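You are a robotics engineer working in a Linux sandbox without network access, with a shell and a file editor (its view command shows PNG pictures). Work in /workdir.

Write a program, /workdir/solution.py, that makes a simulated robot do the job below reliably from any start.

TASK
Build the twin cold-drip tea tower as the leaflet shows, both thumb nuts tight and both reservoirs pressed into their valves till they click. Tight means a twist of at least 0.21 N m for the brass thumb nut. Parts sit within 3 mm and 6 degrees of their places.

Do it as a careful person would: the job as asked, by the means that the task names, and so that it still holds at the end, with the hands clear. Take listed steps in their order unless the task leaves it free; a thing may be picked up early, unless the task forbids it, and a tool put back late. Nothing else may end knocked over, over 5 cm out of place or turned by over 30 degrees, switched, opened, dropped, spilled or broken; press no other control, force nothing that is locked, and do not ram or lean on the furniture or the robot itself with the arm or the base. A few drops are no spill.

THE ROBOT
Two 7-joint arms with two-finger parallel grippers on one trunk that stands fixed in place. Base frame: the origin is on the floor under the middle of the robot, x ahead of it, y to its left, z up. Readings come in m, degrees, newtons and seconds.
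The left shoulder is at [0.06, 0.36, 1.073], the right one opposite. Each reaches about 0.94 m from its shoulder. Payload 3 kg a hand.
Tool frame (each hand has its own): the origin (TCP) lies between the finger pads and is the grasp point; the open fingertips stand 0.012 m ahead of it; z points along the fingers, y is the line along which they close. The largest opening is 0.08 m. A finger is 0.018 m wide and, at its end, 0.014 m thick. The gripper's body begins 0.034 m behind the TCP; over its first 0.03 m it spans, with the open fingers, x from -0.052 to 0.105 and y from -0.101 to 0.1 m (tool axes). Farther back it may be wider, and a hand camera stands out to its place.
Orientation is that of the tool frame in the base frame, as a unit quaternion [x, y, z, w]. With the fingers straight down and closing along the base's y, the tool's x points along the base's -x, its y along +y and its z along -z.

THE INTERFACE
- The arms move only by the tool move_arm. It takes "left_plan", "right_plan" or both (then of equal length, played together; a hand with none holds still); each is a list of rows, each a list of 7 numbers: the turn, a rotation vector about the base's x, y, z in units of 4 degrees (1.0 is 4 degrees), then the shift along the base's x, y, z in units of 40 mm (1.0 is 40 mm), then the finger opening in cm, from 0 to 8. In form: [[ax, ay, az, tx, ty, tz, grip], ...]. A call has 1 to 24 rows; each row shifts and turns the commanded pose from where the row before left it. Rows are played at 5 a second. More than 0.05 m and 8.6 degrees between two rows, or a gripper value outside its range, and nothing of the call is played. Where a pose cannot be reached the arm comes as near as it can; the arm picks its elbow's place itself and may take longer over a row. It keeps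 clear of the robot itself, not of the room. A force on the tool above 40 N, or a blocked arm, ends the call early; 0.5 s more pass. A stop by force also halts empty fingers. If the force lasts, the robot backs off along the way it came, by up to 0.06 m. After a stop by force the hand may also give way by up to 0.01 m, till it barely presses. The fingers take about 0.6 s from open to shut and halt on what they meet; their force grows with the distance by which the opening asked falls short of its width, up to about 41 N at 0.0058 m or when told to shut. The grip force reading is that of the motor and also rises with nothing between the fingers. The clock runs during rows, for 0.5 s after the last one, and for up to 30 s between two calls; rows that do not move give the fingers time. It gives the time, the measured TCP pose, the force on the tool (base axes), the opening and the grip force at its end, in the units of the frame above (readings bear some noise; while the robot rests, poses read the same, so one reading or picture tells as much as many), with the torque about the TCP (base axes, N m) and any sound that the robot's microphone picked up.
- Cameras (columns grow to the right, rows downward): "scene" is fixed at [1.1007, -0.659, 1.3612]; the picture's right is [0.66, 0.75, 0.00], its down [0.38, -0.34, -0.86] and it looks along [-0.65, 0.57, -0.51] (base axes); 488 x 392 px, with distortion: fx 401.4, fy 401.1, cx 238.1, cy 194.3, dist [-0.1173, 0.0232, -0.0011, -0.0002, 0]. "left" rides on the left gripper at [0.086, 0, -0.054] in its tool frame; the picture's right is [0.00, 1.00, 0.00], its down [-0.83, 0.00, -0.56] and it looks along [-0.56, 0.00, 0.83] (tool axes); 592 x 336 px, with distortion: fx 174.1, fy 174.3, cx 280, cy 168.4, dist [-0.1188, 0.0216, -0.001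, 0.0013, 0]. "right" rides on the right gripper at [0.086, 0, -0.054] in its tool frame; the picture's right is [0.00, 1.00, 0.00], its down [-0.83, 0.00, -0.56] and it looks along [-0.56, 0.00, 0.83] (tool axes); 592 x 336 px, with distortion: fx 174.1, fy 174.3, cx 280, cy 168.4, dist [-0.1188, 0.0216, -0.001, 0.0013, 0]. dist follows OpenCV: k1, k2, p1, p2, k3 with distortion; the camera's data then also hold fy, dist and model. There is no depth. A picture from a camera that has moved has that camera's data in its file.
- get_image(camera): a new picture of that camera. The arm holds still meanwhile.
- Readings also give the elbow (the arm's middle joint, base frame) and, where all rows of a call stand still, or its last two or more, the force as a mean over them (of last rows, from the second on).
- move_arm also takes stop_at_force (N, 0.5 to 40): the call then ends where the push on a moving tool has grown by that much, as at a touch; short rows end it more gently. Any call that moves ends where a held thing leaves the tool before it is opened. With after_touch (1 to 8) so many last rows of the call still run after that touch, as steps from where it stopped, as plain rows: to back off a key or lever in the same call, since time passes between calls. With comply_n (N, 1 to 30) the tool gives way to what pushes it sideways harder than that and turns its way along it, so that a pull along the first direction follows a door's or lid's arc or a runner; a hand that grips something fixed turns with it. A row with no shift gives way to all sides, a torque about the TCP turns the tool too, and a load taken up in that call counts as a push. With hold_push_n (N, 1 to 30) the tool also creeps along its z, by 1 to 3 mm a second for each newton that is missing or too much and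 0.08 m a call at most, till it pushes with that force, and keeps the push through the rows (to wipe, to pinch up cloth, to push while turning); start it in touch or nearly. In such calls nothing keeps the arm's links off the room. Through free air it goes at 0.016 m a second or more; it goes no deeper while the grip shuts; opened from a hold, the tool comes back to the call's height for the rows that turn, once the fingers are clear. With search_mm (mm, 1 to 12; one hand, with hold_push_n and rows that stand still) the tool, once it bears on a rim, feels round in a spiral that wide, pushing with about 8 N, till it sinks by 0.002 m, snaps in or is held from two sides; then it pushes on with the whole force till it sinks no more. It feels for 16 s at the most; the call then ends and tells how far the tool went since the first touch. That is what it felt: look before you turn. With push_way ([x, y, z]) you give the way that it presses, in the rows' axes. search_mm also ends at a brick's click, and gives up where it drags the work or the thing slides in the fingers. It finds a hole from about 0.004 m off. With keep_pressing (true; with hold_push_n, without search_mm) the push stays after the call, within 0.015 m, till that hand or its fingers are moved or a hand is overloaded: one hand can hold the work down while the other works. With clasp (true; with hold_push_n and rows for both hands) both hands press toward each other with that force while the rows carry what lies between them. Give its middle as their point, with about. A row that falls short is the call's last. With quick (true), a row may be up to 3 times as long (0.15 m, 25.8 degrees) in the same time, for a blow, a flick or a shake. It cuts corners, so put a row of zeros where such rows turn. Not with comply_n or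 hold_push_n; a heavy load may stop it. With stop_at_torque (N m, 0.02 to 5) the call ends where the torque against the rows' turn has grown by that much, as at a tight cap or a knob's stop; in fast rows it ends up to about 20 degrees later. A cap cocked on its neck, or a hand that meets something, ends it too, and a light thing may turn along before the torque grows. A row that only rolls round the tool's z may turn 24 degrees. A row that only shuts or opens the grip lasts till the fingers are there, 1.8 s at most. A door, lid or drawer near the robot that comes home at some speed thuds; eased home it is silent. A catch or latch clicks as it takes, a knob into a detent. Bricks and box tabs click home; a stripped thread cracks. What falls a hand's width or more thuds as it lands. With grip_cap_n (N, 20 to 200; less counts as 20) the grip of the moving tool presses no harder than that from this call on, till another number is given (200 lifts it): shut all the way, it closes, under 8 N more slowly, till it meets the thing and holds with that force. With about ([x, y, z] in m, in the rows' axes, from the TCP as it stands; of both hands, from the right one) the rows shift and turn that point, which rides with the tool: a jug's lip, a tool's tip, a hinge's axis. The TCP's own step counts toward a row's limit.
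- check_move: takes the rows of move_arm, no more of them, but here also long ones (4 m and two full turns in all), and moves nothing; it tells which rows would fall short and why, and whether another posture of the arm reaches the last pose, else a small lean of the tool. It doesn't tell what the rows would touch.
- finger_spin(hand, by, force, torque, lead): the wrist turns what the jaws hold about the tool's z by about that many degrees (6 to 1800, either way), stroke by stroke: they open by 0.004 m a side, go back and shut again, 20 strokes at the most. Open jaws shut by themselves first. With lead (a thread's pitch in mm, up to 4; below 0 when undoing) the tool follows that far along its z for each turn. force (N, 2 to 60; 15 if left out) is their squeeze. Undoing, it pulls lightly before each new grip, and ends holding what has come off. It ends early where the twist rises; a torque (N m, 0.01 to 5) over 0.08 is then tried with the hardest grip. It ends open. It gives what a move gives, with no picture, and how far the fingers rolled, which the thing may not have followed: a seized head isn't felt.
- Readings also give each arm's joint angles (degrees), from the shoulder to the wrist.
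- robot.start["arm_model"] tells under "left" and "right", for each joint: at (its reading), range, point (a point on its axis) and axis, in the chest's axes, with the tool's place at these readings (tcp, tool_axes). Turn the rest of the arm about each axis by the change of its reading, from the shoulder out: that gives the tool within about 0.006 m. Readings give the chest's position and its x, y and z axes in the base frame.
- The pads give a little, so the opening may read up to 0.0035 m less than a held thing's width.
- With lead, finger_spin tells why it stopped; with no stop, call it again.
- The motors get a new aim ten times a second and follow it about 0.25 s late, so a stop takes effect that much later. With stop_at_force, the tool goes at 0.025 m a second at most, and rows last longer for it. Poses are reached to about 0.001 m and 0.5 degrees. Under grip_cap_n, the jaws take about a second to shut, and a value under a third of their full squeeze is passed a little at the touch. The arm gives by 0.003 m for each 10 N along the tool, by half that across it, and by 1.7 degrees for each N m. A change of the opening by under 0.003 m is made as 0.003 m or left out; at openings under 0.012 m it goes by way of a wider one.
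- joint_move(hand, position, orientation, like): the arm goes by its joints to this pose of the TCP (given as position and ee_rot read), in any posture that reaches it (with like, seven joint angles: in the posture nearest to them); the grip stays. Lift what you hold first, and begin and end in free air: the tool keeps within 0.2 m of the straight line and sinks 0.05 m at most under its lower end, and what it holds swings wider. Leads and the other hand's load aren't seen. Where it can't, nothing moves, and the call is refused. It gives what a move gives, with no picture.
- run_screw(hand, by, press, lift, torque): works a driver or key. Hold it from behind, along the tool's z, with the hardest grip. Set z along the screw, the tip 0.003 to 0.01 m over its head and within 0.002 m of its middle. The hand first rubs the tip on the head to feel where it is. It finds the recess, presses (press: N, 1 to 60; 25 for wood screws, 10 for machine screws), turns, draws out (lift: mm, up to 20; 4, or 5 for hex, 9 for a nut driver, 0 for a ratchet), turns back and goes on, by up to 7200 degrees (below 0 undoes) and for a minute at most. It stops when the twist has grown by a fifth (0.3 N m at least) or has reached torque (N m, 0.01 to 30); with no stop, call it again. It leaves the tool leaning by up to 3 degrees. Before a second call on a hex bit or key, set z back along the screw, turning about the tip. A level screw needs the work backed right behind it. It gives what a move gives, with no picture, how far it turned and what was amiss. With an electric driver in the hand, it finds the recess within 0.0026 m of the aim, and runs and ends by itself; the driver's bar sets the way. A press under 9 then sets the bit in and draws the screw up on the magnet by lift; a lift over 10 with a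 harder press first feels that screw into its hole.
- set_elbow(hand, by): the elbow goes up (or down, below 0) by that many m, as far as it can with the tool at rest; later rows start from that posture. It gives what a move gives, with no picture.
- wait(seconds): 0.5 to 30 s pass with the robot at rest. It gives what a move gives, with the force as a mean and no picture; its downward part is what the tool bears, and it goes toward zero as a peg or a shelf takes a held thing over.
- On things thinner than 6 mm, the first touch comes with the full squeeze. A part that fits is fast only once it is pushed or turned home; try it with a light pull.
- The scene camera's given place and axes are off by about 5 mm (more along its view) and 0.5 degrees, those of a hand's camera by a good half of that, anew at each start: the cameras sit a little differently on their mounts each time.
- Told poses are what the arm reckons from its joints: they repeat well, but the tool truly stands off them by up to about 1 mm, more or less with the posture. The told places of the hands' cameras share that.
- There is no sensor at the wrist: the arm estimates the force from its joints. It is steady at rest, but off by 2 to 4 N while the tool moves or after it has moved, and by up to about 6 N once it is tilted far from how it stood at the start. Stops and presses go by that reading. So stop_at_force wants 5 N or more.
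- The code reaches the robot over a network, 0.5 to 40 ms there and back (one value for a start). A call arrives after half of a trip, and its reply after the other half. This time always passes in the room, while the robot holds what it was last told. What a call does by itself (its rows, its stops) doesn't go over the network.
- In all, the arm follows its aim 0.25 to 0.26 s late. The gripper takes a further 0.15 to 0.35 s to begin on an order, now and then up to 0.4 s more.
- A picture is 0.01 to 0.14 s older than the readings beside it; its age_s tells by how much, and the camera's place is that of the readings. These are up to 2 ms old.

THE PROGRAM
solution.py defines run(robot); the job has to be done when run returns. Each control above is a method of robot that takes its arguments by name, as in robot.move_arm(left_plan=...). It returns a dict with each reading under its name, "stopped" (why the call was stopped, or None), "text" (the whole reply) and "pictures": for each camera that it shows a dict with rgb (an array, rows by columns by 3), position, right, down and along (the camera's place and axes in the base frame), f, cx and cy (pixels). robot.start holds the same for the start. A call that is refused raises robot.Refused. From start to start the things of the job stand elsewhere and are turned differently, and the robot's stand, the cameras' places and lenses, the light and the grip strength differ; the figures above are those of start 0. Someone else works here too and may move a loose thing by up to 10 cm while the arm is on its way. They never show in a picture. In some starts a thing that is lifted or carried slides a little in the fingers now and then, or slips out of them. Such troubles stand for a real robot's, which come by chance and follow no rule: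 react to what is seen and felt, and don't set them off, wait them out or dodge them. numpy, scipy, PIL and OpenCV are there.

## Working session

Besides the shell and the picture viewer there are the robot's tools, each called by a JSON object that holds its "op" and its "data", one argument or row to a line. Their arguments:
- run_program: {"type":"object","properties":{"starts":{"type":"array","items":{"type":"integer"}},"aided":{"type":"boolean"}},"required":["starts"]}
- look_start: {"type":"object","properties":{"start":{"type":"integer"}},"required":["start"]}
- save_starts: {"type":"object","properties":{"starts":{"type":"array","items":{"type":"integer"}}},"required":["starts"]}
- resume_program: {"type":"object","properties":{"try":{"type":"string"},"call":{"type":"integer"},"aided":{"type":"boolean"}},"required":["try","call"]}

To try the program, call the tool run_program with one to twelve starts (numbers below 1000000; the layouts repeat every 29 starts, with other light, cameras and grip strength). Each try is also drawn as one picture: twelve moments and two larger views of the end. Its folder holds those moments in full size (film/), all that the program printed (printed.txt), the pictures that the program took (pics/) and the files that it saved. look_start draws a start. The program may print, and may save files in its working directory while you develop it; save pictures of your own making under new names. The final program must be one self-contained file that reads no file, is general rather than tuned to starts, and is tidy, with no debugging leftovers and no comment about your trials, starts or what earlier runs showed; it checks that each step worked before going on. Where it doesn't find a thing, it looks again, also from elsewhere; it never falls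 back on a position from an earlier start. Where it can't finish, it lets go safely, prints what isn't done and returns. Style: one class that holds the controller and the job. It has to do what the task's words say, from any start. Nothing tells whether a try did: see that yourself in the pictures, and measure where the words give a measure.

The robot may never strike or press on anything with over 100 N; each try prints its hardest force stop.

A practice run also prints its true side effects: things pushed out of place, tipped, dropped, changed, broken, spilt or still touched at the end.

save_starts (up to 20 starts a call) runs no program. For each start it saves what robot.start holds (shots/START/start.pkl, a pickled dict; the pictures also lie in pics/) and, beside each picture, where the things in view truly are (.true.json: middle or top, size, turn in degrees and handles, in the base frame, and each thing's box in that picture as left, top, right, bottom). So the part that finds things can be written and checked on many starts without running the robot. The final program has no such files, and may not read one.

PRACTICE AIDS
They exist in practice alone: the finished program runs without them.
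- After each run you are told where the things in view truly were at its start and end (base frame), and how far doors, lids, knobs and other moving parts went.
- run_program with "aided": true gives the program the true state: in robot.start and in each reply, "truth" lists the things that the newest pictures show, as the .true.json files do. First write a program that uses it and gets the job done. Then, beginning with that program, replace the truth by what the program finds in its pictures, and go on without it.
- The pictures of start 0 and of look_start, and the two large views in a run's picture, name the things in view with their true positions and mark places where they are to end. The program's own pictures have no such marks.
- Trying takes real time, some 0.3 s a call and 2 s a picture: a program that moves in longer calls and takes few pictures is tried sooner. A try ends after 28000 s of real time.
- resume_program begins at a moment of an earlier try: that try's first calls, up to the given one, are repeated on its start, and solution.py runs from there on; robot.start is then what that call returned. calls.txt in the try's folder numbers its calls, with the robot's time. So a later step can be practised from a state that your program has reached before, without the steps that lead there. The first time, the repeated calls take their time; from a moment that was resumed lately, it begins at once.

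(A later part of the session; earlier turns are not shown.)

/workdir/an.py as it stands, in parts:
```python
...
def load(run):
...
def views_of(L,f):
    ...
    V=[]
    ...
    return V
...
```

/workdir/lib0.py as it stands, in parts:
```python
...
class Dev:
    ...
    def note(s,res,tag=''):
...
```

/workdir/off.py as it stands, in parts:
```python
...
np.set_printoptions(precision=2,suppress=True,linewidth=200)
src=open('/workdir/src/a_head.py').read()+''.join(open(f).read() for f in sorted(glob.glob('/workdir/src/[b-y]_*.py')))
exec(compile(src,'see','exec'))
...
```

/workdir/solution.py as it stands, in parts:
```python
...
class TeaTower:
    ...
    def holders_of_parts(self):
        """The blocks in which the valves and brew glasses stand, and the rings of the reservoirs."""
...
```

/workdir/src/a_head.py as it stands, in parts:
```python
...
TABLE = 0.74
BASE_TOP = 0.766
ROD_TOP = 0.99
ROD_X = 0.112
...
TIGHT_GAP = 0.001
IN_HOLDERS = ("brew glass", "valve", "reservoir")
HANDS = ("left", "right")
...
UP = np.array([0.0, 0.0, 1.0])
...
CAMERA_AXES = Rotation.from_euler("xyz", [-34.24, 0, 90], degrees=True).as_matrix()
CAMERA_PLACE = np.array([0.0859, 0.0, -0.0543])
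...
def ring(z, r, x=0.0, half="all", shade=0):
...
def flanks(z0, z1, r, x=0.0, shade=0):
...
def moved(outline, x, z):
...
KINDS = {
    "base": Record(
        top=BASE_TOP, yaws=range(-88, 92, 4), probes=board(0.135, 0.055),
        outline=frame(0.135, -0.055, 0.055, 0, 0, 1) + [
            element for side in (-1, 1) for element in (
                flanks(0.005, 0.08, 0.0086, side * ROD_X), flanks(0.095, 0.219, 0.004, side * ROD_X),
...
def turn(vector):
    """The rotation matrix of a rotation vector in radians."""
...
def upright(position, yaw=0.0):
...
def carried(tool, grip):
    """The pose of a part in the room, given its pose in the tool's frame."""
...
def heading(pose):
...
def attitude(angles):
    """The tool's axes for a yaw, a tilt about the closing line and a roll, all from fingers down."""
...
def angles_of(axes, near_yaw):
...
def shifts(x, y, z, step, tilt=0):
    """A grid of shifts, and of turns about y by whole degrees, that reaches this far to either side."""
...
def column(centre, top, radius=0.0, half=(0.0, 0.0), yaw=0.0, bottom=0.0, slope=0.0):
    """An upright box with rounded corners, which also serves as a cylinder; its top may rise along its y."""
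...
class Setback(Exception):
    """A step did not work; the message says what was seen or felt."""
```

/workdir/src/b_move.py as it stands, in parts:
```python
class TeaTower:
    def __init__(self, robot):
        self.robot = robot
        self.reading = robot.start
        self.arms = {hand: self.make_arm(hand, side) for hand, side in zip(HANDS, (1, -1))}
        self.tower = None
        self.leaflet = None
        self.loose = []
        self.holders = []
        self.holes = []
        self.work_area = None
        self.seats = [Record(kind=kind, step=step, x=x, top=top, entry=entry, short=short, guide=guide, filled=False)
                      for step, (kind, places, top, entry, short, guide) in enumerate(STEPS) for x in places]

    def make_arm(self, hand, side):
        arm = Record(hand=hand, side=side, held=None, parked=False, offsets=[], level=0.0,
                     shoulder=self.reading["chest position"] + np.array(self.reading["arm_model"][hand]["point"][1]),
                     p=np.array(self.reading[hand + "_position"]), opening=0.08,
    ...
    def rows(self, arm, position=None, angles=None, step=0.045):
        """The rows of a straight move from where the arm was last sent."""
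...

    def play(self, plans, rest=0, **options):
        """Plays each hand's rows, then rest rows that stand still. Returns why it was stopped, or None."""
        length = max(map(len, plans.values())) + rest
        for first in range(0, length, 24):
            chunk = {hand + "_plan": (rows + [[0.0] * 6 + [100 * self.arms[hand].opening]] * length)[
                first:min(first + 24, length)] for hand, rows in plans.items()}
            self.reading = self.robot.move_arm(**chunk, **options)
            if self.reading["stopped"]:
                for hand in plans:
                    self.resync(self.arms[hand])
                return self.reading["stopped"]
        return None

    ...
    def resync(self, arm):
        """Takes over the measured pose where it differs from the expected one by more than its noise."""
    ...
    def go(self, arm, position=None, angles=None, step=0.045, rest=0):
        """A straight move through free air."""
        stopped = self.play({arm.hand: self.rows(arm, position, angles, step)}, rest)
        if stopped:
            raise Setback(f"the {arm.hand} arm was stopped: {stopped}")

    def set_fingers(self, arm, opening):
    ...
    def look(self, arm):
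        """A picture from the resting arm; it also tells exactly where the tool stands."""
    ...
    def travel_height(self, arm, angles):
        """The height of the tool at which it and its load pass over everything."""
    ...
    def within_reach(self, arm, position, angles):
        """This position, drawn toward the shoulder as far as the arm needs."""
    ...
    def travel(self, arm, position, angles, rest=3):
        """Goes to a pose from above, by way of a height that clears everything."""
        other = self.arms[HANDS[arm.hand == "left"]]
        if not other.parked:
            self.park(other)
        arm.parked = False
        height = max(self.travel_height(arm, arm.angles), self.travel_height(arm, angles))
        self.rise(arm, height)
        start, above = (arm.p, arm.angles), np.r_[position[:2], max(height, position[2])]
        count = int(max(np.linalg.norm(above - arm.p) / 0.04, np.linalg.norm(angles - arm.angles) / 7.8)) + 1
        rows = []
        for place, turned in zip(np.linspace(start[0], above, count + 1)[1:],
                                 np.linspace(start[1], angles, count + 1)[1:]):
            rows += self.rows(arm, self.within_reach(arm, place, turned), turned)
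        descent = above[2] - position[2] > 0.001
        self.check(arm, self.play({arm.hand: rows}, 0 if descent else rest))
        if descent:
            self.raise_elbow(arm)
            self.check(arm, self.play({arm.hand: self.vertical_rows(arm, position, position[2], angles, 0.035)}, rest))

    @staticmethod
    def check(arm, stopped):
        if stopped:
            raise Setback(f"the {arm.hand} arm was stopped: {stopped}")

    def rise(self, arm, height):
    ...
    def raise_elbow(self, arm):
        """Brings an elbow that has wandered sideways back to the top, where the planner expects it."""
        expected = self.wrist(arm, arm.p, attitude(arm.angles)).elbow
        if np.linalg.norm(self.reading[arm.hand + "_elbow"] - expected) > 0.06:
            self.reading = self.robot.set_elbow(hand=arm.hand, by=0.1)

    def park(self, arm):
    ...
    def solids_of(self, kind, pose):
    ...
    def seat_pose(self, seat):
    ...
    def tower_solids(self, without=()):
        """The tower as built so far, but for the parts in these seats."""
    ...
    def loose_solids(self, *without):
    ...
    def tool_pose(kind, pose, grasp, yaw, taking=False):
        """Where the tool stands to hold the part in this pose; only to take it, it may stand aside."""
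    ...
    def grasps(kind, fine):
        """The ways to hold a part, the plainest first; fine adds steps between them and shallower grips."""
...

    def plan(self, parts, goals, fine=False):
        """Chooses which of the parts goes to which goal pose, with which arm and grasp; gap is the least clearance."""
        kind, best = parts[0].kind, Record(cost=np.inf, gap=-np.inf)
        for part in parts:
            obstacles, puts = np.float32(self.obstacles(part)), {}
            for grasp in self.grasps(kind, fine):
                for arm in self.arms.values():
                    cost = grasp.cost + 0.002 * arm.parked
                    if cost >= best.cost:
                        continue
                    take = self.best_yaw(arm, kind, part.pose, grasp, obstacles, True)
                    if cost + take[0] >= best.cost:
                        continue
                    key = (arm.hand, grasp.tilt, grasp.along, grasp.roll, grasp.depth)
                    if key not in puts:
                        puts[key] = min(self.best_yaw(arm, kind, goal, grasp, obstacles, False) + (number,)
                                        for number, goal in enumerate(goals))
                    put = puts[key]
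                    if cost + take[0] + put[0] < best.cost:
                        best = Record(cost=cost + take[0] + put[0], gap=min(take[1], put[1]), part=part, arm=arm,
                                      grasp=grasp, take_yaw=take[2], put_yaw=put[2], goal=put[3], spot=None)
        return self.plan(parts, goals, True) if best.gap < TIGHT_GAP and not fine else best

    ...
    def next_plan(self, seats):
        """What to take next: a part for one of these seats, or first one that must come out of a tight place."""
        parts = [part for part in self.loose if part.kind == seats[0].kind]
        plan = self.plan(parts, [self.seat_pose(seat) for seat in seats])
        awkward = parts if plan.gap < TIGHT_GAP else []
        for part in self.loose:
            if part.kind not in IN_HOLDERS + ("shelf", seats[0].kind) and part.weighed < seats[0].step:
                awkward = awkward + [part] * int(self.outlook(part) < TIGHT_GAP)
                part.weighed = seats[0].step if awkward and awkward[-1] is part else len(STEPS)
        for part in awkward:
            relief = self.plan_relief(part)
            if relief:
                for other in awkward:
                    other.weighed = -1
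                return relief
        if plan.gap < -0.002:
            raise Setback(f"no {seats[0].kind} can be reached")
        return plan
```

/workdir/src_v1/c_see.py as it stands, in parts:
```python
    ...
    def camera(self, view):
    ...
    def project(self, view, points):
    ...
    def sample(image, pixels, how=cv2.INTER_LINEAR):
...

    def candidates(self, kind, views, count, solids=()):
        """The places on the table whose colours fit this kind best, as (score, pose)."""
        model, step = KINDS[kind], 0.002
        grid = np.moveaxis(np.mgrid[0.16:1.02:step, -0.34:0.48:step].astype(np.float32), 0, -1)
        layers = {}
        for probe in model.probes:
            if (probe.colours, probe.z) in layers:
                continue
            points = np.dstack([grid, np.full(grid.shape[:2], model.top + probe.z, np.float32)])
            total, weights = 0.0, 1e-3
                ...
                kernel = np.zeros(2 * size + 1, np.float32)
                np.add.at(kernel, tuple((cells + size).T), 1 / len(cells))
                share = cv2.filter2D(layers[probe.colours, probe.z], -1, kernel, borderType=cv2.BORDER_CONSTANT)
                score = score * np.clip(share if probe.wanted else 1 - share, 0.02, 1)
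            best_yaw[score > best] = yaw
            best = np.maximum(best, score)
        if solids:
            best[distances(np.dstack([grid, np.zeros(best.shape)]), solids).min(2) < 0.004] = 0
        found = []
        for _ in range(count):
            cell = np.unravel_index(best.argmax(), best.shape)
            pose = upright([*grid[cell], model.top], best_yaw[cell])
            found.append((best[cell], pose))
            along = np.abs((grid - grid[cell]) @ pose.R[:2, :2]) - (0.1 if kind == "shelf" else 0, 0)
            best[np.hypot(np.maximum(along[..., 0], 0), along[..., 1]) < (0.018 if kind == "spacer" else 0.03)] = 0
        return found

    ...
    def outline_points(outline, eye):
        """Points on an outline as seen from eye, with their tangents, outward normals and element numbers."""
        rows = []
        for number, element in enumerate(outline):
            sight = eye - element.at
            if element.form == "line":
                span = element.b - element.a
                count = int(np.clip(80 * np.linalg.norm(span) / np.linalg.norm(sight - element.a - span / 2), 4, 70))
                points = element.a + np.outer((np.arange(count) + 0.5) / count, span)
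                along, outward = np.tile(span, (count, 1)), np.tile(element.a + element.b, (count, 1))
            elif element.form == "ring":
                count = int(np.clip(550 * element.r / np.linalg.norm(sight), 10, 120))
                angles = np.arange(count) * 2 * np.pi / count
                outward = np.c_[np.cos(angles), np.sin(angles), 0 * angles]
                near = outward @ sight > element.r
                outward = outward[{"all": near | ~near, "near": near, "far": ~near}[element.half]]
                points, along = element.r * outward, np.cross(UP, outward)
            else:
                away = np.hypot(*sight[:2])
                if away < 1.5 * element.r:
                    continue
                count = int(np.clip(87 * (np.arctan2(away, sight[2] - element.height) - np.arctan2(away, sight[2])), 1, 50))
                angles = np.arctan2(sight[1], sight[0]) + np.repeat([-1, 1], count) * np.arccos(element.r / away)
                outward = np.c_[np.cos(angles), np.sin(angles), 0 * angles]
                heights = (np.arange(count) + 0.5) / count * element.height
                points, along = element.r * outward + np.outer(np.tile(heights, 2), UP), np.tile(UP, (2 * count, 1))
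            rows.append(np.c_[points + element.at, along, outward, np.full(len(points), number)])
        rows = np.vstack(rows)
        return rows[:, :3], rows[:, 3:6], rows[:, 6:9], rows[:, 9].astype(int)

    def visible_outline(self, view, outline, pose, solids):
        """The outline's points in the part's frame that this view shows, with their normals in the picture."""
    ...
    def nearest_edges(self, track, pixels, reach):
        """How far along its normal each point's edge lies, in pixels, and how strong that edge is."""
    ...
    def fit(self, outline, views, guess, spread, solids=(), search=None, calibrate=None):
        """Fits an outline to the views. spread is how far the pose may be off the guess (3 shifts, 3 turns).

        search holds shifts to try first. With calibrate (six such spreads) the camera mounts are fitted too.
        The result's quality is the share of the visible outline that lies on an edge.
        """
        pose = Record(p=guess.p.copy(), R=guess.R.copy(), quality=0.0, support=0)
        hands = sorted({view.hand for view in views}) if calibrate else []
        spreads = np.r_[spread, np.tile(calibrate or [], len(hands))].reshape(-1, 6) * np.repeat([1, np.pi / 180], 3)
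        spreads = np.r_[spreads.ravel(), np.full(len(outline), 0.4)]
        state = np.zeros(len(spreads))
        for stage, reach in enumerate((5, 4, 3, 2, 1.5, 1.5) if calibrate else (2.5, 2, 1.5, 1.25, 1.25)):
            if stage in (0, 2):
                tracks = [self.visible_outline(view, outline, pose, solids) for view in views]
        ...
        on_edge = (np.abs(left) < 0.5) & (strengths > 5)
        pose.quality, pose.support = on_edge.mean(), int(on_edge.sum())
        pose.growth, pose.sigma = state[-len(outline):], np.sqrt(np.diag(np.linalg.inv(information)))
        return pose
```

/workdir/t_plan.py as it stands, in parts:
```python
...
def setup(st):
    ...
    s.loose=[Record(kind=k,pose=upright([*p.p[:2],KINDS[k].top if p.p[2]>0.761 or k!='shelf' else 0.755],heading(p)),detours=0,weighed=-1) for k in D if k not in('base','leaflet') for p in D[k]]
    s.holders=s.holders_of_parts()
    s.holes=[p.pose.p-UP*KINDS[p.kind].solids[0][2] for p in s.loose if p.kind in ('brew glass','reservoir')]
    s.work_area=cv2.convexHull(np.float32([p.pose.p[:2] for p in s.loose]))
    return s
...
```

```bash
cd /workdir; sed -n 99,133p runs/016_start0/printed.txt | cut -c1-260; cat v/planA.txt v/planB.txt
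```

```text
TAKE #217 t312 real413 filter left [839. -24. 804.] tilt -32 along 0 aside 0 roll 0 yaws -50 -38 gaps [16.87  5.36]
   take.locate  #222 p [838.6 -25.3 803.8] d [-0.  -1.  -0.1] [ 0.  0. -0.] q0.71 n54
   take.locate  #224 p [839.3 -25.6 803.4] d [ 0.7 -0.2 -0.4] [-0.03 -0.01  0.  ] q0.67 n135
   lower #226 838.4->808.4 at 808.5  F [0.6, 0.8, 3.5] M [0.08, 0.24, 0.12]
   fingers 0.0 -> 10.8 gf 41.2
   check_grip   #228 p [1.7 0.3 3.8] d [-0.4  0.3 -0.8] [ 0.04 -0.04 -0.02] q0.78 n102
   check_grip   #228 p [-1.3  0.3  5.4] d [-3.4  0.3  0.8] [ 0.06  1.75 -0.04] q0.79 n98
   lower #229 808.4->843.4 at 843.2  F [-0.6, 1.1, 0.7] M [-0.26, 0.01, -0.02]
 FIT #229 filter 0.042
   check_grip   #232 p [1.4 0.2 4.2] d [-0.7  0.2 -0.3] [ 0.02 -0.05 -0.01] q0.75 n97
   check_grip   #232 p [-1.4  0.5  6.3] d [-3.   0.3  2.5] [ 0.09  1.23 -0.06] q0.78 n98
   find_tower   #232 p [515.2 -60.  766.5] d [-0.1 -0.5  0.5] [0.01 0.02 0.43] q0.75 n244
   aim          #232 p [558.1 -59.1 921.6] d [ 1.  -0.5  0.6] [0.   0.01 0.  ] q0.65 n107
   check_grip   #235 p [1.5 0.4 4.2] d [-0.6  0.4 -0.4] [ 0.11 -0.08 -0.07] q0.89 n115
   check_grip   #235 p [2.4 0.5 2.9] d [ 1.   0.3 -1.4] [ 0.11 -0.57 -0.07] q0.93 n120
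   aim          #235 p [557.3 -58.3 922.9] d [0.1 0.3 1.9] [0.01 0.04 0.  ] q0.70 n260
   check_grip   #237 p [1.6 0.5 4.1] d [-0.5  0.5 -0.4] [ 0.11 -0.07 -0.07] q0.87 n112
   check_grip   #237 p [2.5 0.6 2.8] d [ 1.   0.2 -1.4] [ 0.1  -0.7  -0.07] q0.95 n123
   aim          #237 p [557.  -58.2 923.2] d [-0.1  0.4  2.2] [0.   0.04 0.  ] q0.69 n396
   lower #240 992.4->968.4 at 967.3  F [0.7, 1.9, 0.4] M [-0.22, 0.09, -0.06]
   lower #241 968.4->943.4 at 942.3  F [1.0, 1.1, 3.2] M [0.04, 0.21, -0.02]
   lower #242 943.4->929.4 at 940.1 TOUCH F [0.8, 2.2, 4.6] M [-0.02, 0.16, -0.06]
   home 937.4 touch 940.1
   #243 move_arm: the left tool went since the first touch: [-0.0022, -0.0012, -0.0006]
   check_grip   #244 p [2.8 0.4 4.7] d [0.6 0.4 0.2] [ 0.    0.02 -0.  ] q0.29 n38
   check_grip   #244 p [-2.   0.3  6.4] d [-3.6 -0.2  2.2] [ 0.04  0.91 -0.03] q0.57 n70
   lower #246 940.2->929.2 at 939.9 TOUCH F [2.4, 0.9, 0.6] M [-0.16, -0.02, -0.08]
   home 937.2 touch 939.9
   #247 move_arm: the left tool went since the first touch: [0.0016, 0.0, -0.0015]
   check_grip   #248 p [-3.   0.   5.8] d [-1.  -0.3 -0.6] [ 0.03 -0.02 -0.02] q0.53 n63
   check_grip   #248 p [-2.7  0.1  5.3] d [-0.7 -0.2 -1.1] [ 0.03 -0.16 -0.02] q0.54 n64
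   lower #250 939.4->928.2 at 938.5 TOUCH F [-0.6, -2.5, 3.3] M [-0.01, 0.05, 0.12]
   home 936.2 touch 938.5
   fingers 22.0 -> 21.6 gf 0.6
   fit_in       #255 p [557.2 -57.9 933.5] d [0.1 0.4 0.5] [-0.  0.  0.] q0.97 n38
```

```bash
cd /workdir; export OMP_NUM_THREADS=1; cp -r src src_v2
cat > src/d_job.py <<'E'
    # ------------------------------------------------------------------ surveying

    def sweep(self):
        """Pictures of the whole table from both hands; each new sweep looks from a little elsewhere."""
        for arm in self.arms.values():
            self.rise(arm, max(1.08, self.travel_height(arm, arm.angles)))
            if abs(arm.angles[0]) > 30 or arm.side * arm.p[1] < 0.1:
                self.park(arm)
        level, views = np.zeros(3), []
        height = max(1.06, self.travel_height(self.arms["left"], level))
        ahead, apart = ((0.0, 0.165), (0.04, 0.19), (-0.03, 0.15))[self.sweeps % 3]
        self.sweeps += 1
        for x in (0.34, 0.45, 0.56, 0.67, 0.77):
            plans = {}
            for hand, arm in self.arms.items():
                arm.opening, arm.parked = 0.08, False
                place = (x + ahead, apart * arm.side - 0.005, height)
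                plans[hand] = self.rows(arm, self.within_reach(arm, place, level), level)
            self.check(self.play(plans, 3))
            views += [self.look(arm) for arm in self.arms.values()]
        return views

    def calibrate(self, views):
        """Finds the tower's base, and from views all round it, how each camera really sits on its hand."""
        model = KINDS["base"]
        self.tower = self.candidates("base", views, 1)[0][1]
        for hand, arm in self.arms.items():
            own = [view for view in views if view.hand == hand]
            arm.mount = Record(p=CAMERA_PLACE.copy(), R=CAMERA_AXES.copy())
            for yaw, tilt, back in ((45, -15, 0.05), (90, 0, 0.04), (135, 25, -0.09), (180, 0, 0.09)):
                yaw = -arm.side * yaw
                place = np.r_[self.tower.p[:2], 1.08] - back * upright(UP, yaw).R[:, 0]
                self.travel(arm, place, np.array([yaw, tilt, 0.0]))
                own.append(self.look(arm))
            pose = self.fit(model.outline[:4], own, self.tower, [0.02, 0.02, 0.0005, 0.05, 0.05, 5],
                            search=shifts(0.012, 0.012, 0, 0.002), calibrate=[0.002] * 3 + [0.2] * 3)
            pose = self.fit(model.outline, own, pose, [0.02, 0.02, 0.0007, 0.1, 0.1, 5],
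                            calibrate=[0.003] * 3 + [0.35] * 3)
            if pose.quality < 0.55:
                raise Setback("the tower's base was not found")
            self.tower = upright([*pose.p[:2], BASE_TOP], heading(pose))

    def locate(self, kind, views, guess, reach, solids=()):
        """Fits a part that stands near guess."""
        search = shifts(reach, reach, 0, 0.002 if kind == "shelf" else 0.001)
        spread = [0.01, 0.01, 0.001, 0.1, 0.1, 0.1]
        if kind == "shelf":
            lying = TABLE + KINDS[kind].solids[0][2]
            search = np.vstack([search + np.eye(6)[2] * (top - guess.p[2]) for top in (KINDS[kind].top, lying)])
            spread = [0.01, 0.01, 0.01, 0.1, 0.1, 3]
        return self.fit(KINDS[kind].outline, views, guess, spread, solids, search)

    def nearest_views(self, views, point, count):
        showing = [view for view in views
                   if self.sample(view.free, self.project(view, point[None]), cv2.INTER_NEAREST).all()]
        return sorted(showing, key=lambda view: np.linalg.norm(
            self.camera(view).p - 0.08 * view.R[:, 0] - point))[:count]

    def survey(self):
        """Finds the tower and all parts that are still to be fitted."""
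        views = self.sweep()
        if self.leaflet is None:
            self.calibrate(views)
            guess = self.candidates("leaflet", views, 1)[0][1]
            self.leaflet = self.fit(KINDS["leaflet"].outline, views, guess, [0.05, 0.01, 0.001, 0.5, 0.1, 3],
                                    search=shifts(0.02, 0.01, 0, 0.002))
        else:
            self.find_tower(views, [pose for _, pose in self.candidates("base", views, 3)])
        for view in views:
            self.hide_tower(view)
        self.loose = [part for kind in dict.fromkeys(seat.kind for seat in self.seats if not seat.filled)
                      for part in self.find_parts(kind, views)]
        if self.work_area is None:
            self.work_area = cv2.convexHull(np.float32([part.pose.p[:2] for part in self.loose]))
            self.note_holders()

    def hide_tower(self, view):
        """Leaves the parts already on the tower out of a picture."""
        around = np.arange(16) * np.pi / 8
        for seat in self.seats:
            for x, y, c, s, hx, hy, radius, *heights, _ in self.solids_of(seat.kind, self.seat_pose(seat)) * seat.filled:
                rim = np.sign(np.cos(around + 0.1)) * hx + 1j * np.sign(np.sin(around + 0.1)) * hy
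                rim = x + 1j * y + (c + 1j * s) * (rim + radius * np.exp(1j * around))
                points = np.vstack([np.c_[rim.real, rim.imag, np.full(16, z)] for z in heights])
                cv2.fillConvexPoly(view.free, cv2.convexHull(np.round(self.project(view, points)).astype(np.int32)), 0)

    def find_parts(self, kind, views):
        """As many parts of this kind as are still needed: those that fit best in colour and outline."""
        taken = [column(self.tower.p, 1, 0, (0.135, 0.055), heading(self.tower)),
                 column(self.leaflet.p + self.leaflet.R[:, 1] * 0.2, 1, 0, (1, 0.2), heading(self.leaflet))]
        known = [part for part in self.loose if part.kind == kind]
        scored = []
        for colour, guess in self.candidates(kind, views, 6, taken, [part.pose for part in known]):
            pose = self.locate(kind, self.nearest_views(views, guess.p, 4), guess, 0.008)
            misses = sum(name == kind and np.linalg.norm(place - pose.p) < 0.01 for name, place in self.misses)
            scored.append((colour * pose.quality ** 2 / 2 ** misses, upright(pose.p, heading(pose))))
        parts = []
        for _, pose in sorted(scored, key=lambda pair: -pair[0]):
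            if all(np.hypot(*(pose.p - other.pose.p)[:2]) > 0.015 for other in parts):
                detours = sum(part.detours for part in known if np.linalg.norm(part.pose.p - pose.p) < 0.01)
                parts.append(Record(kind=kind, pose=pose, detours=detours, weighed=-1))
        return parts[:sum(seat.kind == kind and not seat.filled for seat in self.seats)]

    def note_holders(self):
        """Notes the blocks in which the valves and brew glasses stand, the reservoirs' rings and the shelves' rests."""
        places = {kind: [part.pose.p for part in self.loose if part.kind == kind] for kind in KINDS}
        self.holes = [place - KINDS[kind].solids[0][2] * UP for kind in ("brew glass", "reservoir")
                      for place in places[kind]]
        self.holders = [column(place, 0.757, 0.031) for place in places["reservoir"]]
        self.holders += [column(part.pose.p, 0.752, 0, (0.09, 0.05), heading(part.pose))
                         for part in self.loose if part.kind == "shelf" and part.pose.p[2] > 0.761]
        for glass in places["brew glass"]:
            valve = min(places["valve"], key=lambda place: abs(np.hypot(*(place - glass)[:2]) - 0.09))
            yaw = np.degrees(np.arctan2(*(valve - glass)[1::-1]))
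            self.holders.append(column((valve + glass) / 2, 0.777, 0, (0.0725, 0.025), yaw))

    # ------------------------------------------------------------------ taking and setting down

    def lower(self, arm, height, step, force=6):
        """Goes straight down (or up) to this height; tells whether a touch ended the move early."""
        stopped = self.play({arm.hand: self.rows(arm, [*arm.p[:2], height], step=step)}, stop_at_force=force)
        self.check(stopped and "force on the tool" not in stopped and stopped)
        return bool(stopped)

    def is_there(self, part, view, solids):
        """False where the picture shows the part's place well, and the part is not in it."""
        pose = self.fit(KINDS[part.kind].outline, [view], part.pose, [0.001] * 3 + [0.1, 0.1, 0.3], solids)
        return pose.shown < 25 or pose.quality > 0.3

    def approach(self, plan, solids):
        """Looks at the part from close by and brings the open fingers down around it."""
        arm, part, views = plan.arm, plan.part, []
        yaw = plan.take_yaw - heading(part.pose)
        arm.opening = plan.grasp.opening
        position, angles = self.tool_pose(part.kind, part.pose, plan.grasp, plan.take_yaw, True)
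        for lift, reach in ((0.14, 0.01), (0.04, 0.004)):
            place = self.within_reach(arm, position + lift * UP, angles)
            if views:
                self.go(arm, place, angles, 0.025, 3)
            else:
                self.travel(arm, place, angles)
            views.append(self.look(arm))
            pose = self.locate(part.kind, views, part.pose, reach, solids)
            found = Record(kind=part.kind, pose=upright(pose.p, heading(pose)))
            if pose.quality < 0.3 or not self.is_there(found, views[-1], solids):
                self.misses.append((part.kind, part.pose.p))
                raise Setback(f"the {part.kind} is not where it was")
            self.check_neighbours(part, views[-1])
            part.pose = found.pose
            position, angles = self.tool_pose(part.kind, part.pose, plan.grasp, heading(pose) + yaw, True)
        self.go(arm, position + 0.03 * UP, angles)
        if self.lower(arm, position[2], 0.005) and arm.p[2] > position[2] + 0.003:
            raise Setback(f"the fingers met something on their way to the {part.kind}")
        if not self.is_there(part, self.look(arm), solids):
            raise Setback(f"the {part.kind} is not between the fingers")

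    def check_neighbours(self, part, view):
        """Makes sure that nothing nearby has been moved, since it might now stand in the hand's way."""

    def take(self, plan):
        """Grips a loose part and lifts it clear of its place."""
        arm, part, model = plan.arm, plan.part, KINDS[plan.part.kind]
        self.approach(plan, self.tower_solids() + self.loose_solids(part))
        width = self.set_fingers(arm, 0)
        if abs(width - model.width) > 0.004:
            self.set_fingers(arm, plan.grasp.opening)
            self.misses.append((part.kind, part.pose.p))
            raise Setback(f"the fingers closed on {width * 1000:.0f} mm instead of a {part.kind}")
        view = self.look(arm)
        grip = Record(p=(part.pose.p - view.p) @ view.R * (1, 0, 1), R=view.R.T @ upright(UP, arm.angles[0]).R)
        spread = [0.002, 0.002, 0.002, 2, 1, 1] if part.kind == "shelf" else [0.0007, 0.001, 0.0005, 0.2, 0.2, 0.2]
        grip = self.fit(model.outline, [self.in_tool(view)], grip, spread)
        arm.held = Record(kind=part.kind, part=part, yaw=plan.take_yaw, grip=grip,
                          imprint=self.imprint(self.in_tool(view), model.outline, grip))
        self.loose = [other for other in self.loose if other is not part]
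        if self.lower(arm, arm.p[2] + 0.035, 0.005, 15):
            raise Setback(f"the {part.kind} is stuck in its place")
        self.check_hold(arm)

    @staticmethod
    def in_tool(view):
        """The same picture, with the tool's frame for the room's."""
        return Record(**{**vars(view), "p": np.zeros(3), "R": np.eye(3), "load": []})

    def check_hold(self, arm):
        kind = arm.held.kind
        if abs(self.reading[arm.hand + "_grip_width"] - KINDS[kind].width) > 0.004:
            self.loose.append(arm.held.part)
            arm.held = None
            raise Setback(f"the {kind} slipped out of the fingers")

    def check_grip(self, arm, view):
        """Makes sure that the part is still held, and follows it where it has slid between the fingers."""
        self.check_hold(arm)
        held, views, shelf = arm.held, [self.in_tool(view)], arm.held.kind == "shelf"
        outline = KINDS["shelf"].outline if shelf else held.imprint
        still = self.fit(outline, views, held.grip, [1e-4] * 3 + [0.05] * 3)
        slid = self.fit(outline, views, held.grip, [0.005, 0.002, 0.005, 2, 8, 1] if shelf else
                        [0.005, 0.0002, 0.005, 0.1, 8, 0.1], (), shifts(0.006, 0, 0.01, 0.001, 14))
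        if slid.support > (still.support if shelf else 1.15 * still.support + 3):
            held.grip = slid
            view.load = self.solids_of(held.kind, carried(view, slid))

    def holding_pose(self, arm, goal, yaw, lift=0.0):
        """The tool's pose that brings the held part upright to goal, or lift above it, at about this yaw."""
        grip, length = arm.held.grip, KINDS[arm.held.kind].solids[-1][2]
        level = angles_of(grip.R.T, 0)
        angles = np.array([yaw, *level[1:]])
        if arm.held.kind == "shelf":
            angles[0] += (heading(goal) + level[0] - yaw + 90) % 180 - 90
        return goal.p + UP * (lift - length) - attitude(angles) @ (grip.p - grip.R[:, 2] * length), angles

    def insert(self, arm, goal, yaw):
        """Lowers the held part until it rests at goal; where it bears on a rim, it feels for the hole."""
        kind = arm.held.kind
        for _ in range(5):
            home = self.holding_pose(arm, goal, yaw)[0][2]
            touched = self.lower(arm, max(arm.p[2] - 0.024, home - 0.012), 0.001)
            if not touched and arm.p[2] > home + 0.016:
                touched = self.lower(arm, home + 0.006, 0.004, 8)
            touched = touched or self.lower(arm, home - 0.012, 0.001)
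            self.check_hold(arm)
            if not touched:
                raise Setback(f"the {kind} found nothing to rest on")
            if arm.p[2] < home + 0.0035:
                return
            self.play({arm.hand: []}, 2, hold_push_n=7, search_mm=3, push_way=[0, 0, -1])
            self.check_grip(arm, self.look(arm))
            position, angles = self.holding_pose(arm, goal, yaw)
            self.go(arm, [*position[:2], arm.p[2] + 0.001], angles)
        raise Setback(f"the {kind} does not go in")

    def release(self, arm, kind):
        arm.held = None
        self.set_fingers(arm, KINDS[kind].width + 0.01)
        self.go(arm, arm.p + 0.03 * UP, step=0.01)

    def set_down(self, arm, spot, yaw):
        """Sets the held part down on the table or into a holder."""
        part, solids = arm.held.part, KINDS[arm.held.kind].solids
        neck = solids[-1][2] - solids[0][2] if part.kind in IN_HOLDERS else 0.0
        self.travel(arm, *self.holding_pose(arm, spot, yaw, neck + 0.025))
        self.check_grip(arm, self.look(arm))
        self.go(arm, *self.holding_pose(arm, spot, yaw, neck + 0.006), step=0.01, rest=2)
        self.insert(arm, spot, yaw)
        part.pose = spot
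        self.loose.append(part)
        self.release(arm, part.kind)

    # ------------------------------------------------------------------ fitting parts

    def find_tower(self, views, guesses=()):
        """Finds the tower near its last place, or else near one of the guesses."""
        outline = list(KINDS["base"].outline)
        for seat in self.seats:
            if seat.filled:
                top = KINDS[seat.kind].outline[:4 if seat.kind == "shelf" else 1]
                outline += moved(top, seat.x, seat.top - BASE_TOP)
        last, fits = self.tower, []
        for self.tower in (last, *guesses):
            fits.append(self.fit(outline, views, self.tower, [0.01, 0.01, 0.0007, 0.05, 0.05, 2],
                                 self.tower_solids(), shifts(0.008, 0.008, 0, 0.001)))
        self.tower, pose = last, max(fits, key=lambda fit: fit.quality)
        if pose.quality < 0.35:
            raise Setback("the tower is not where it was")
        self.tower = upright([*pose.p[:2], BASE_TOP], heading(pose))

    def aim(self, seat, views):
        """Where the part will come to rest, measured on the very part or rod that is to guide it."""
        goal, under = self.seat_pose(seat), None
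        if seat.guide == "base":
            return goal
        if seat.guide in ("rod", "rods"):
            places = (0.0,) if seat.guide == "rod" else (-ROD_X, ROD_X)
            outline = [element for x in places
                       for element in (flanks(-0.06, -0.002, 0.0039, x), ring(0, 0.003, x, "far"))]
            guess = upright([*goal.p[:2], ROD_TOP], heading(goal))
        else:
            under = [other for other in self.seats
                     if other.filled and other.kind == seat.guide and other.x in (0, seat.x)][-1]
            outline, guess = KINDS[under.kind].outline, self.seat_pose(under)
        lengthy = seat.guide in ("rods", "shelf")
        pose = self.fit(outline, views, guess, [0.002, 0.002, 0.001, 0.1, 0.1, 0.5 if lengthy else 0.01],
                        self.tower_solids([under]))
        offset = (goal.p - guess.p) @ guess.R
        return upright([*(pose.p + pose.R @ (offset * (1, 1, 0)))[:2], seat.top + seat.short], heading(pose))

    def view_seat(self, arm, seat, angles):
        """Pictures of the seat from places where the held part does not hide it."""
        goal, views = self.seat_pose(seat), []
        height, eye = self.travel_height(arm, angles), attitude(angles) @ CAMERA_PLACE
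        drop = height + eye[2] - seat.top + KINDS[seat.kind].solids[-1][2]
        back = 0.02 + drop * np.tan(np.radians(max(0, -angles[1])))
        spots = {"rod": [(0, 0.05), (0, -0.05)],
                 "rods": [(-ROD_X, 0.08), (ROD_X, 0.08), (ROD_X, -0.08), (-ROD_X, -0.08)]}.get(seat.guide, [(0, 0)])
        for along, aside in spots:
            place = goal.p + upright(UP, angles[0]).R @ [along - back - abs(aside) / 3, aside, 0] - eye
            self.travel(arm, self.within_reach(arm, [*place[:2], height], angles), angles)
            views.append(self.look(arm))
            if arm.held:
                self.check_grip(arm, views[-1])
        return views

    def fit_in(self, arm, seat, yaw):
        """Carries the held part to its seat, lowers it home and lets go. Returns where it should now stand."""
        views = self.view_seat(arm, seat, self.holding_pose(arm, self.seat_pose(seat), yaw)[1])
        self.find_tower(views)
        goal, above = self.aim(seat, views), seat.entry - seat.short
        self.travel(arm, *self.holding_pose(arm, goal, yaw, above + 0.025))
        for lift in (0.006, 0.003):
            views.append(self.look(arm))
            self.check_grip(arm, views[-1])
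            goal = self.aim(seat, views)
            self.go(arm, *self.holding_pose(arm, goal, yaw, above + lift), step=0.01, rest=3)
        self.heard = []
        self.insert(arm, goal, yaw)
        seat.filled = True
        if seat.kind == "reservoir":
            self.press(arm, seat)
        self.release(arm, seat.kind)
        self.go(arm, arm.p + 0.03 * UP, rest=3)
        return goal

    def misplaced(self, arm, seat, goal):
        """Looks at the part just fitted. Returns None if it sits in its seat, else the part as a loose one."""
        outline, solids, views = KINDS[seat.kind].outline, self.tower_solids([seat]), [self.look(arm)]
        spread = [0.001, 0.001, 0.001, 0.1, 0.1, 1 if seat.kind == "shelf" else 0.1]
        if self.fit(outline, views, goal, spread, solids).quality > 0.5:
            return None
        views += self.view_seat(arm, seat, arm.angles)
        seated = self.fit(outline, views, goal, spread, solids)
        pose = self.fit(outline, views, goal, [0.01] * 3 + spread[3:], solids, shifts(0.01, 0.01, 0.01, 0.002))
        if pose.quality > max(0.5, 1.5 * seated.quality) and np.linalg.norm(pose.p - goal.p) > 0.003:
            seat.filled = False
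            self.loose.append(Record(kind=seat.kind, pose=upright(pose.p, heading(pose)), detours=0, weighed=-1))
            return self.loose[-1]
        if seated.quality < 0.15:
            seat.filled = False
            raise Setback(f"the {seat.kind} is not in its seat")
        return None

    def press(self, arm, seat):
        """Presses a reservoir into its valve until the click is heard."""
        for force in (30, 36):
            if not seat.fast:
                self.lower(arm, arm.p[2] - 0.02, 0.001, force)
                seat.fast = any("snap" in sound or "click" in sound for sound in self.heard)

    def bears_twist(self, arm):
        """Twists the nut in small steps with the hardest grip; tells whether it bears more than it must."""
        self.set_fingers(arm, 0)
        twists = []
        while len(twists) < 14 and (len(twists) < 3 or np.mean(twists[-3:]) < TWIST):
            self.go(arm, angles=arm.angles - (1.5, 0, 0), rest=1)
            twists.append(self.reading[arm.hand + "_moment"][2])
        self.set_fingers(arm, KINDS["nut"].width + 0.01)
        return np.mean(twists[-3:]) >= TWIST

    def tighten(self, arm, seat):
        """Runs the nut between the fingers down its thread until it is tight."""
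        for _ in range(8):
            height = arm.p[2]
            self.note(self.robot.finger_spin(hand=arm.hand, by=1800, force=25, torque=TWIST, lead=PITCH))
            stopped, arm.opening = self.reading["stopped"], self.reading[arm.hand + "_grip_width"]
            self.resync(arm)
            self.look(arm)
            seat.short = max(0.0, seat.short - height + arm.p[2])
            seat.fast = bool(stopped) and self.bears_twist(arm)
            if seat.fast or arm.p[2] < seat.top - 0.002:
                return

    def fasten(self, seat):
        """Grips a nut from straight above and tightens it, or grips a reservoir again and presses it home."""
        seat.tries += 1
        seat.filled, part = False, Record(kind=seat.kind, pose=self.seat_pose(seat))
        part.pose.p[2] += seat.short
        plan, solids = self.plan([part], [part.pose], grasps=self.grasps(seat.kind, False)[:1]), self.tower_solids()
        seat.filled = True
        if plan.gap < 0:
            raise Setback(f"the {seat.kind} on the tower cannot be reached")
        self.approach(plan, solids)
        if seat.kind == "nut":
            self.tighten(plan.arm, seat)
        else:
            self.set_fingers(plan.arm, 0)
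            self.press(plan.arm, seat)
        self.release(plan.arm, seat.kind)

    # ------------------------------------------------------------------ the job

    def next_move(self):
        """Does the next thing that the leaflet asks for. Returns False when nothing is left to do."""
        for seat in self.seats:
            if seat.filled and not seat.fast and seat.tries < 3:
                self.fasten(seat)
                return True
        steps = [seat.step for seat in self.seats if not seat.filled]
        if not steps:
            return False
        seats = [seat for seat in self.seats if seat.step == min(steps) and not seat.filled]
        plan = self.next_plan(seats)
        self.take(plan)
        if plan.spot:
            plan.part.detours += 1
            self.set_down(plan.arm, plan.spot, plan.put_yaw)
            return True
        seat = seats[plan.goal]
        for _ in range(2):
            part = self.misplaced(plan.arm, seat, self.fit_in(plan.arm, seat, plan.put_yaw))
            if part is None:
                return True
            plan = self.plan([part], [self.seat_pose(seat)])
            if plan.gap < 0:
                break
            self.take(plan)
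        raise Setback(f"the {seat.kind} does not stay in its seat")

    def free_hands(self):
        """Puts a held part back where it came from, or at least down on something, and lifts both hands clear."""
        for arm in self.arms.values():
            if arm.held:
                try:
                    self.lower(arm, arm.p[2] + 0.03, 0.005, 15)
                    self.check_hold(arm)
                    self.set_down(arm, arm.held.part.pose, arm.held.yaw)
                except Setback as setback:
                    print(f"While putting it back: {setback}.")
            if arm.held:
                self.lower(arm, TABLE + 0.014, 0.003)
                self.release(arm, arm.held.kind)
            self.rise(arm, self.travel_height(arm, arm.angles))

    def build(self):
        setbacks, surveyed, working = 0, False, True
        while working and setbacks < MAX_SETBACKS:
            try:
                if not surveyed:
                    self.free_hands()
                    self.survey()
                    surveyed = True
                working = self.next_move()
            except (Setback, self.robot.Refused) as setback:
                print(f"Setback: {setback}.")
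                setbacks, surveyed = setbacks + 1, False
                for arm in self.arms.values():
                    self.resync(arm)
        try:
            self.free_hands()
            for arm in self.arms.values():
                self.park(arm)
        except (Setback, self.robot.Refused) as setback:
            print(f"The arms are not parked: {setback}.")
        undone = [f"a {seat.kind} is not {'fastened' if seat.filled else 'fitted'}"
                  for seat in self.seats if not (seat.filled and seat.fast)]
        print(f"Not done: {'; '.join(undone)}." if undone else "The tower is built.")
E
python - <<'E'
s=open('src/a_head.py').read()
s=s.replace('IN_HOLDERS = (','TWIST = 0.3  # N m; well above the 0.21 asked for, since the reading is noisy\nPITCH = 1.25  # mm\nMAX_SETBACKS = 12\nIN_HOLDERS = (')
open('src/a_head.py','w').write(s)
s=open('src/b_move.py').read()
s=s.replace('''        self.work_area = None
        self.seats = [Record(kind=kind, step=step, x=x, top=top, entry=entry, short=short, guide=guide, filled=False)
''','''        self.work_area = None
        self.misses = []
        self.heard = []
        self.sweeps = 0
        self.seats = [Record(kind=kind, step=step, x=x, top=top, entry=entry, short=short, guide=guide,
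                             filled=False, fast=not short, tries=0)
''')
s=s.replace('''            self.reading = self.robot.move_arm(**chunk, **options)
''','''            self.note(self.robot.move_arm(**chunk, **options))
''')
s=s.replace('''    def play(self, plans''','''    def note(self, reply):
        self.reading = reply
        if reply.get("heard"):
            self.heard.append(str(reply["heard"]))

    def play(self, plans''')
s=s.replace('''        stopped = self.play({arm.hand: self.rows(arm, position, angles, step)}, rest)
        if stopped:
            raise Setback(f"the {arm.hand} arm was stopped: {stopped}")
''','''        self.check(self.play({arm.hand: self.rows(arm, position, angles, step)}, rest))
''')
s=s.replace('self.check(arm, ','self.check(').replace('''    def check(arm, stopped):
        if stopped:
            raise Setback(f"the {arm.hand} arm was stopped: {stopped}")''','''    def check(stopped):
        if stopped:
            raise Setback(f"a move ended early ({stopped})")''')
s=s.replace('self.reading = self.robot.set_elbow(hand=arm.hand, by=0.1)','self.note(self.robot.set_elbow(hand=arm.hand, by=0.1))')
s=s.replace('def plan(self, parts, goals, fine=False):','def plan(self, parts, goals, fine=False, grasps=None):').replace('for grasp in self.grasps(kind, fine):\n                for arm','for grasp in grasps or self.grasps(kind, fine):\n                for arm')
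s=s.replace('if best.gap < TIGHT_GAP and not fine else best','if best.gap < TIGHT_GAP and not (fine or grasps) else best')
s=s.replace('''        plan = self.plan(parts, [self.seat_pose(seat) for seat in seats])
        awkward''','''        if not parts:
            raise Setback(f"no {seats[0].kind} was found")
        plan = self.plan(parts, [self.seat_pose(seat) for seat in seats])
        awkward''')
open('src/b_move.py','w').write(s)
s=open('src/c_see.py').read()
s=s.replace('''    def candidates(self, kind, views, count, solids=()):
        """The places on the table whose colours fit this kind best, as (score, pose)."""''','''    def candidates(self, kind, views, count, solids=(), known=()):
        """The known poses and the places on the table whose colours fit this kind best, as (score, pose)."""''')
s=s.replace('''        found = []
        for _ in range(count):''','''        found = [(1.5 * best[np.linalg.norm(grid - pose.p[:2], axis=2) < 0.006].max(initial=0), pose) for pose in known]
        for _ in range(count):''')
s=s.replace('''            if element.form == "line":''','''            if element.form == "dots":
                points, along, outward = element.points, element.along, element.outward
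            elif element.form == "line":''')
s=s.replace('''        pose = Record(p=guess.p.copy(), R=guess.R.copy(), quality=0.0, support=0)''','''        pose = Record(p=guess.p.copy(), R=guess.R.copy(), quality=0.0, support=0, shown=0,
                      growth=np.zeros(len(outline)))''')
s=s.replace('np.full(len(outline), 0.4)]','[0.1 if element.form == "dots" else 0.4 for element in outline]]')
s=s.replace('''        pose.quality, pose.support = on_edge.mean(), int(on_edge.sum())
        pose.growth, pose.sigma = state[-len(outline):], np.sqrt(np.diag(np.linalg.inv(information)))
        return pose
''','''        pose.quality, pose.support, pose.shown = on_edge.mean(), int(on_edge.sum()), len(on_edge)
        pose.growth = state[-len(outline):]
        return pose

    def imprint(self, view, outline, pose):
        """The edges that the picture really shows of a part, as an outline by which to know it again."""
        track = self.visible_outline(view, outline, pose, ())
        points, growth = track.local @ pose.R.T + pose.p, pose.growth[track.number]
        pixels, axes = self.project(view, points), self.camera(view).R[:, :2]
        error, strength = self.nearest_edges(track, pixels + growth[:, None] * track.normal, 1.25)
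        outward, along = track.normal @ axes.T, track.normal[:, ::-1] * (1, -1) @ axes.T
        scale = ((self.project(view, points + 1e-5 * outward) - pixels) * track.normal).sum(1) / 1e-5
        points += outward * ((growth + error) / scale)[:, None] - pose.p
        points, along, outward = (rows[strength > 4] @ pose.R for rows in (points, along, outward))
        return [Record(form="dots", at=np.zeros(3), points=points, along=along, outward=outward, shade=0)]

''')
open('src/c_see.py','w').write(s)
s=open('t_plan.py').read()
s=s.replace("    s.holders=s.holders_of_parts()\n    s.holes=[p.pose.p-UP*KINDS[p.kind].solids[0][2] for p in s.loose if p.kind in ('brew glass','reservoir')]\n","    s.note_holders()\n")
open('t_plan.py','w').write(s)
E
cat > t_slide.py <<'E'
from an import *
import sys
def ang(R): return Rotation.from_matrix(R).as_rotvec(degrees=True)
rng=np.random.default_rng(0)
for run in sys.argv[1:]:
  L=load(run);s=L['s'];seen=set();held=None
  for f in fits(L,'check_grip'):
    i=f['views'][-1][0]
    if i in seen: continue
    seen.add(i);v=views_of(L,f)[0]
    lk=[l for l in L['log'] if l['what']=='look' and l['id']==i][0]
    if lk['by']=='take':
        kind=[k for k in KINDS if len(KINDS[k].outline)==len(f['outline']) and all(np.allclose(a.at,b.at) and a.form==b.form for a,b in zip(KINDS[k].outline,f['outline']))][0]
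        g=s.fit(KINDS[kind].outline,[v],f['guess'],f['spread']);imp=s.imprint(v,KINDS[kind].outline,g);print(kind,i,'dots',len(imp[0].points),'of',g.shown);held=1;continue
    if not held or kind=='shelf': continue
    t0=time.time()
    a=s.fit(imp,[v],g,[1e-4]*3+[.05]*3);B=[.005,.0002,.005,.1,8,.1];S=shifts(.006,0,.01,.001,14)
    b=s.fit(imp,[v],g,B,(),S)
    out='  %d still %d slid %d %s %.1f%s'%(i,a.support,b.support,((b.p-g.p)*1e3).round(1),ang(b.R@g.R.T)[1],' ALARM'*(b.support>1.15*a.support+3))
    for amp in (.25,1):
        d=amp*rng.uniform(-1,1,3)*[.003,.007,10];h=Record(p=g.p+[d[0],0,d[1]],R=turn([0,np.radians(d[2]),0])@g.R)
        a=s.fit(imp,[v],h,[1e-4]*3+[.05]*3);b=s.fit(imp,[v],h,B,(),S);r=b if b.support>1.15*a.support+3 else h
        out+=' | %s %d/%d err %s %.1f'%((d*[1e3,1e3,1]).round(1),a.support,b.support,((r.p-g.p)*1e3)[[0,2]].round(1),ang(r.R@g.R.T)[1])
    print(out,'%.1fs'%(time.time()-t0))
E
python t_slide.py 016 018; cat v/planA.txt v/planB.txt
```

```text
shelf 104 dots 242 of 242
brew glass 141 dots 226 of 239
  145 still 180 slid 182 [-0.2 -0.   0.1] -0.2 | [ 0.2 -0.8 -2.3] 96/182 err [-0.2  0.1] -0.2 | [-2.9  4.4  8.3] 51/182 err [-0.2  0.1] -0.2 1.1s
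  148 still 166 slid 163 [-0.1  0.   0. ] -0.2 | [0.2 0.8 0.2] 94/165 err [-0.1  0. ] -0.2 | [ 2.6  4.4 -9.9] 61/164 err [-0.1  0. ] -0.2 0.9s
  150 still 166 slid 166 [-0.1 -0.   0. ] -0.2 | [ 0.5 -1.6  1.1] 69/166 err [-0.1  0. ] -0.2 | [-1.9  5.1  0.8] 44/166 err [-0.1  0.1] -0.2 1.1s
brew glass 169 dots 233 of 243
  173 still 192 slid 195 [-0.1 -0.1  0. ] -0.1 | [-0.3 -0.3 -2.4] 92/195 err [-0.1  0. ] -0.1 | [-2.3  2.4  2.9] 70/195 err [-0.1  0. ] -0.1 1.1s
  176 still 177 slid 173 [ 0.4  0.1 -0.2] 0.1 | [ 0.2 -0.4  2.5] 91/179 err [ 0.2 -0.2] 0.0 | [2.9 2.6 3. ] 30/179 err [ 0.3 -0.2] 0.1 1.3s
  178 still 183 slid 187 [-0.2  0.   0.1] -0.1 | [ 0.3 -0.4 -1.8] 74/188 err [-0.2  0.1] -0.1 | [ 1.3  0.4 -3.8] 78/187 err [-0.2  0.1] -0.1 1.0s
filter 198 dots 101 of 101
  202 still 83 slid 81 [-0.3  0.   0.2] 0.1 | [-0.   1.4  2.2] 18/82 err [-0.4  0.2] 0.1 | [-0.9  1.  -3.6] 22/81 err [-0.4  0.2] 0.1 0.4s
  205 still 81 slid 84 [ 0.8  0.1 -0.5] -0.3 | [ 0.1 -0.6 -0.5] 55/83 err [ 0.9 -0.5] -0.3 | [ 2.3 -3.8  2.5] 26/83 err [ 1.  -0.6] -0.4 0.5s
  207 still 77 slid 82 [ 2.   0.1 -1.1] -0.6 | [-0.6  1.2  1.4] 35/82 err [ 1.9 -1.1] -0.6 | [-1.6  5.3 -8.8] 23/58 err [5.  3.7] -6.1 0.4s
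filter 228 dots 121 of 130
  232 still 107 slid 107 [ 0.2 -0.  -0.1] -0.3 | [-0.2 -1.2 -0.2] 18/107 err [ 0.2 -0.1] -0.3 | [ 1.8 -3.8 -9. ] 24/94 err [-3.9  3.2] 1.9 0.6s
  235 still 105 slid 106 [ 0.2 -0.  -0.2] -0.2 | [-0.1 -1.1 -2. ] 42/106 err [ 0.2 -0.2] -0.2 | [ 0.5 -2.8  3.4] 38/106 err [ 0.2 -0.2] -0.2 0.5s
  237 still 104 slid 105 [ 0.1 -0.  -0.2] -0.2 | [-0.5  1.5 -0.7] 92/105 err [-0.5  1.5] -0.7 | [-2.4  1.8  8.5] 33/92 err [-4.   3.4] 2.0 0.5s
  244 still 29 slid 75 [ 3.1  0.  -3.5] -1.8 ALARM | [-0.1  1.6 -0. ] 23/76 err [ 3.1 -3.5] -1.8 | [-0.4  1.7  9.9] 24/68 err [-0.2 -0.6] -0.2 0.5s
  248 still 25 slid 56 [ 3.4 -0.  -2.4] -4.6 ALARM | [ 0.7 -0.1  1.3] 34/56 err [ 3.4 -2.4] -4.6 | [-0.   0.4  5.7] 26/55 err [ 3.4 -2.4] -4.6 0.6s
spacer 265 dots 143 of 152
  271 still 103 slid 109 [ 1.4  0.  -1. ] -0.8 | [-0.1  0.8  1.1] 73/110 err [ 1.3 -0.9] -0.8 | [ 2.6 -5.4  4.6] 34/91 err [ 1.5 -2.5] -0.5 0.7s
  274 still 101 slid 91 [-2.3  0.  -1.7] 2.1 | [ 0.6  1.6 -2.4] 67/89 err [-2.1 -1.8] 2.0 | [2.2 6.7 9.1] 30/88 err [-2.1 -0.9] 1.8 0.6s
  276 still 106 slid 107 [ 0.6  0.1 -0.5] -0.3 | [-0.5  1.7  1.9] 82/108 err [ 0.4 -0.3] -0.2 | [ 1.9 -0.3 -5.4] 54/107 err [ 0.9 -0.6] -0.4 0.5s
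spacer 298 dots 118 of 124
  304 still 82 slid 85 [ 0.1  0.  -0.1] 0.1 | [ 0.5  1.5 -1.2] 70/85 err [ 0.1 -0. ] 0.1 | [ 0.2 -0.8  8.6] 33/85 err [ 0.1 -0.1] 0.1 0.5s
  307 still 86 slid 88 [ 0.3  0.  -0.2] 0.1 | [-0.7  0.8  0.6] 75/88 err [-0.7  0.8] 0.6 | [-2.8  3.1 -9.7] 27/87 err [-0.  0.] -0.0 0.5s
  309 still 85 slid 85 [ 0.5 -0.  -0.3] 0.1 | [0.4 0.  2.1] 64/85 err [ 0.5 -0.3] 0.1 | [-2.6  4.8 -8.7] 15/84 err [ 0.2 -0.2] 0.1 0.6s
shelf 331 dots 214 of 214
nut 368 dots 85 of 94
  374 still 67 slid 71 [-0.8  0.   0.5] -0.2 | [-0.2 -0.2  2.3] 57/70 err [-0.8  0.5] -0.1 | [ 0.4 -3.4 -5.2] 7/71 err [-0.7  0.4] -0.2 0.4s
  377 still 74 slid 78 [-0.9  0.   0.6] -0.2 | [ 0.6 -1.  -1.9] 36/78 err [-0.9  0.6] -0.2 | [-1.3  1.2  1.1] 47/78 err [-1.   0.6] -0.3 0.5s
  379 still 75 slid 78 [-0.8  0.   0.5] -0.1 | [ 0.5  0.2 -1.1] 43/78 err [-0.8  0.5] -0.1 | [-0.5  4.5  2.5] 11/78 err [-0.9  0.5] -0.1 0.4s
nut 418 dots 98 of 98
  423 still 81 slid 83 [-0.6  0.   0.5] -0.3 | [ 0.7 -0.5  0.3] 72/84 err [ 0.7 -0.5] 0.3 | [ 0.6  4.9 -7.1] 21/83 err [-0.8  0.6] -0.5 0.4s
nut 438 dots 89 of 93
  444 still 65 slid 72 [-0.7 -0.   0.4] 0.1 | [-0.1  1.4 -2.3] 14/72 err [-0.8  0.5] 0.1 | [ 1.9 -1.2  6.6] 25/71 err [-0.6  0.3] 0.2 0.3s
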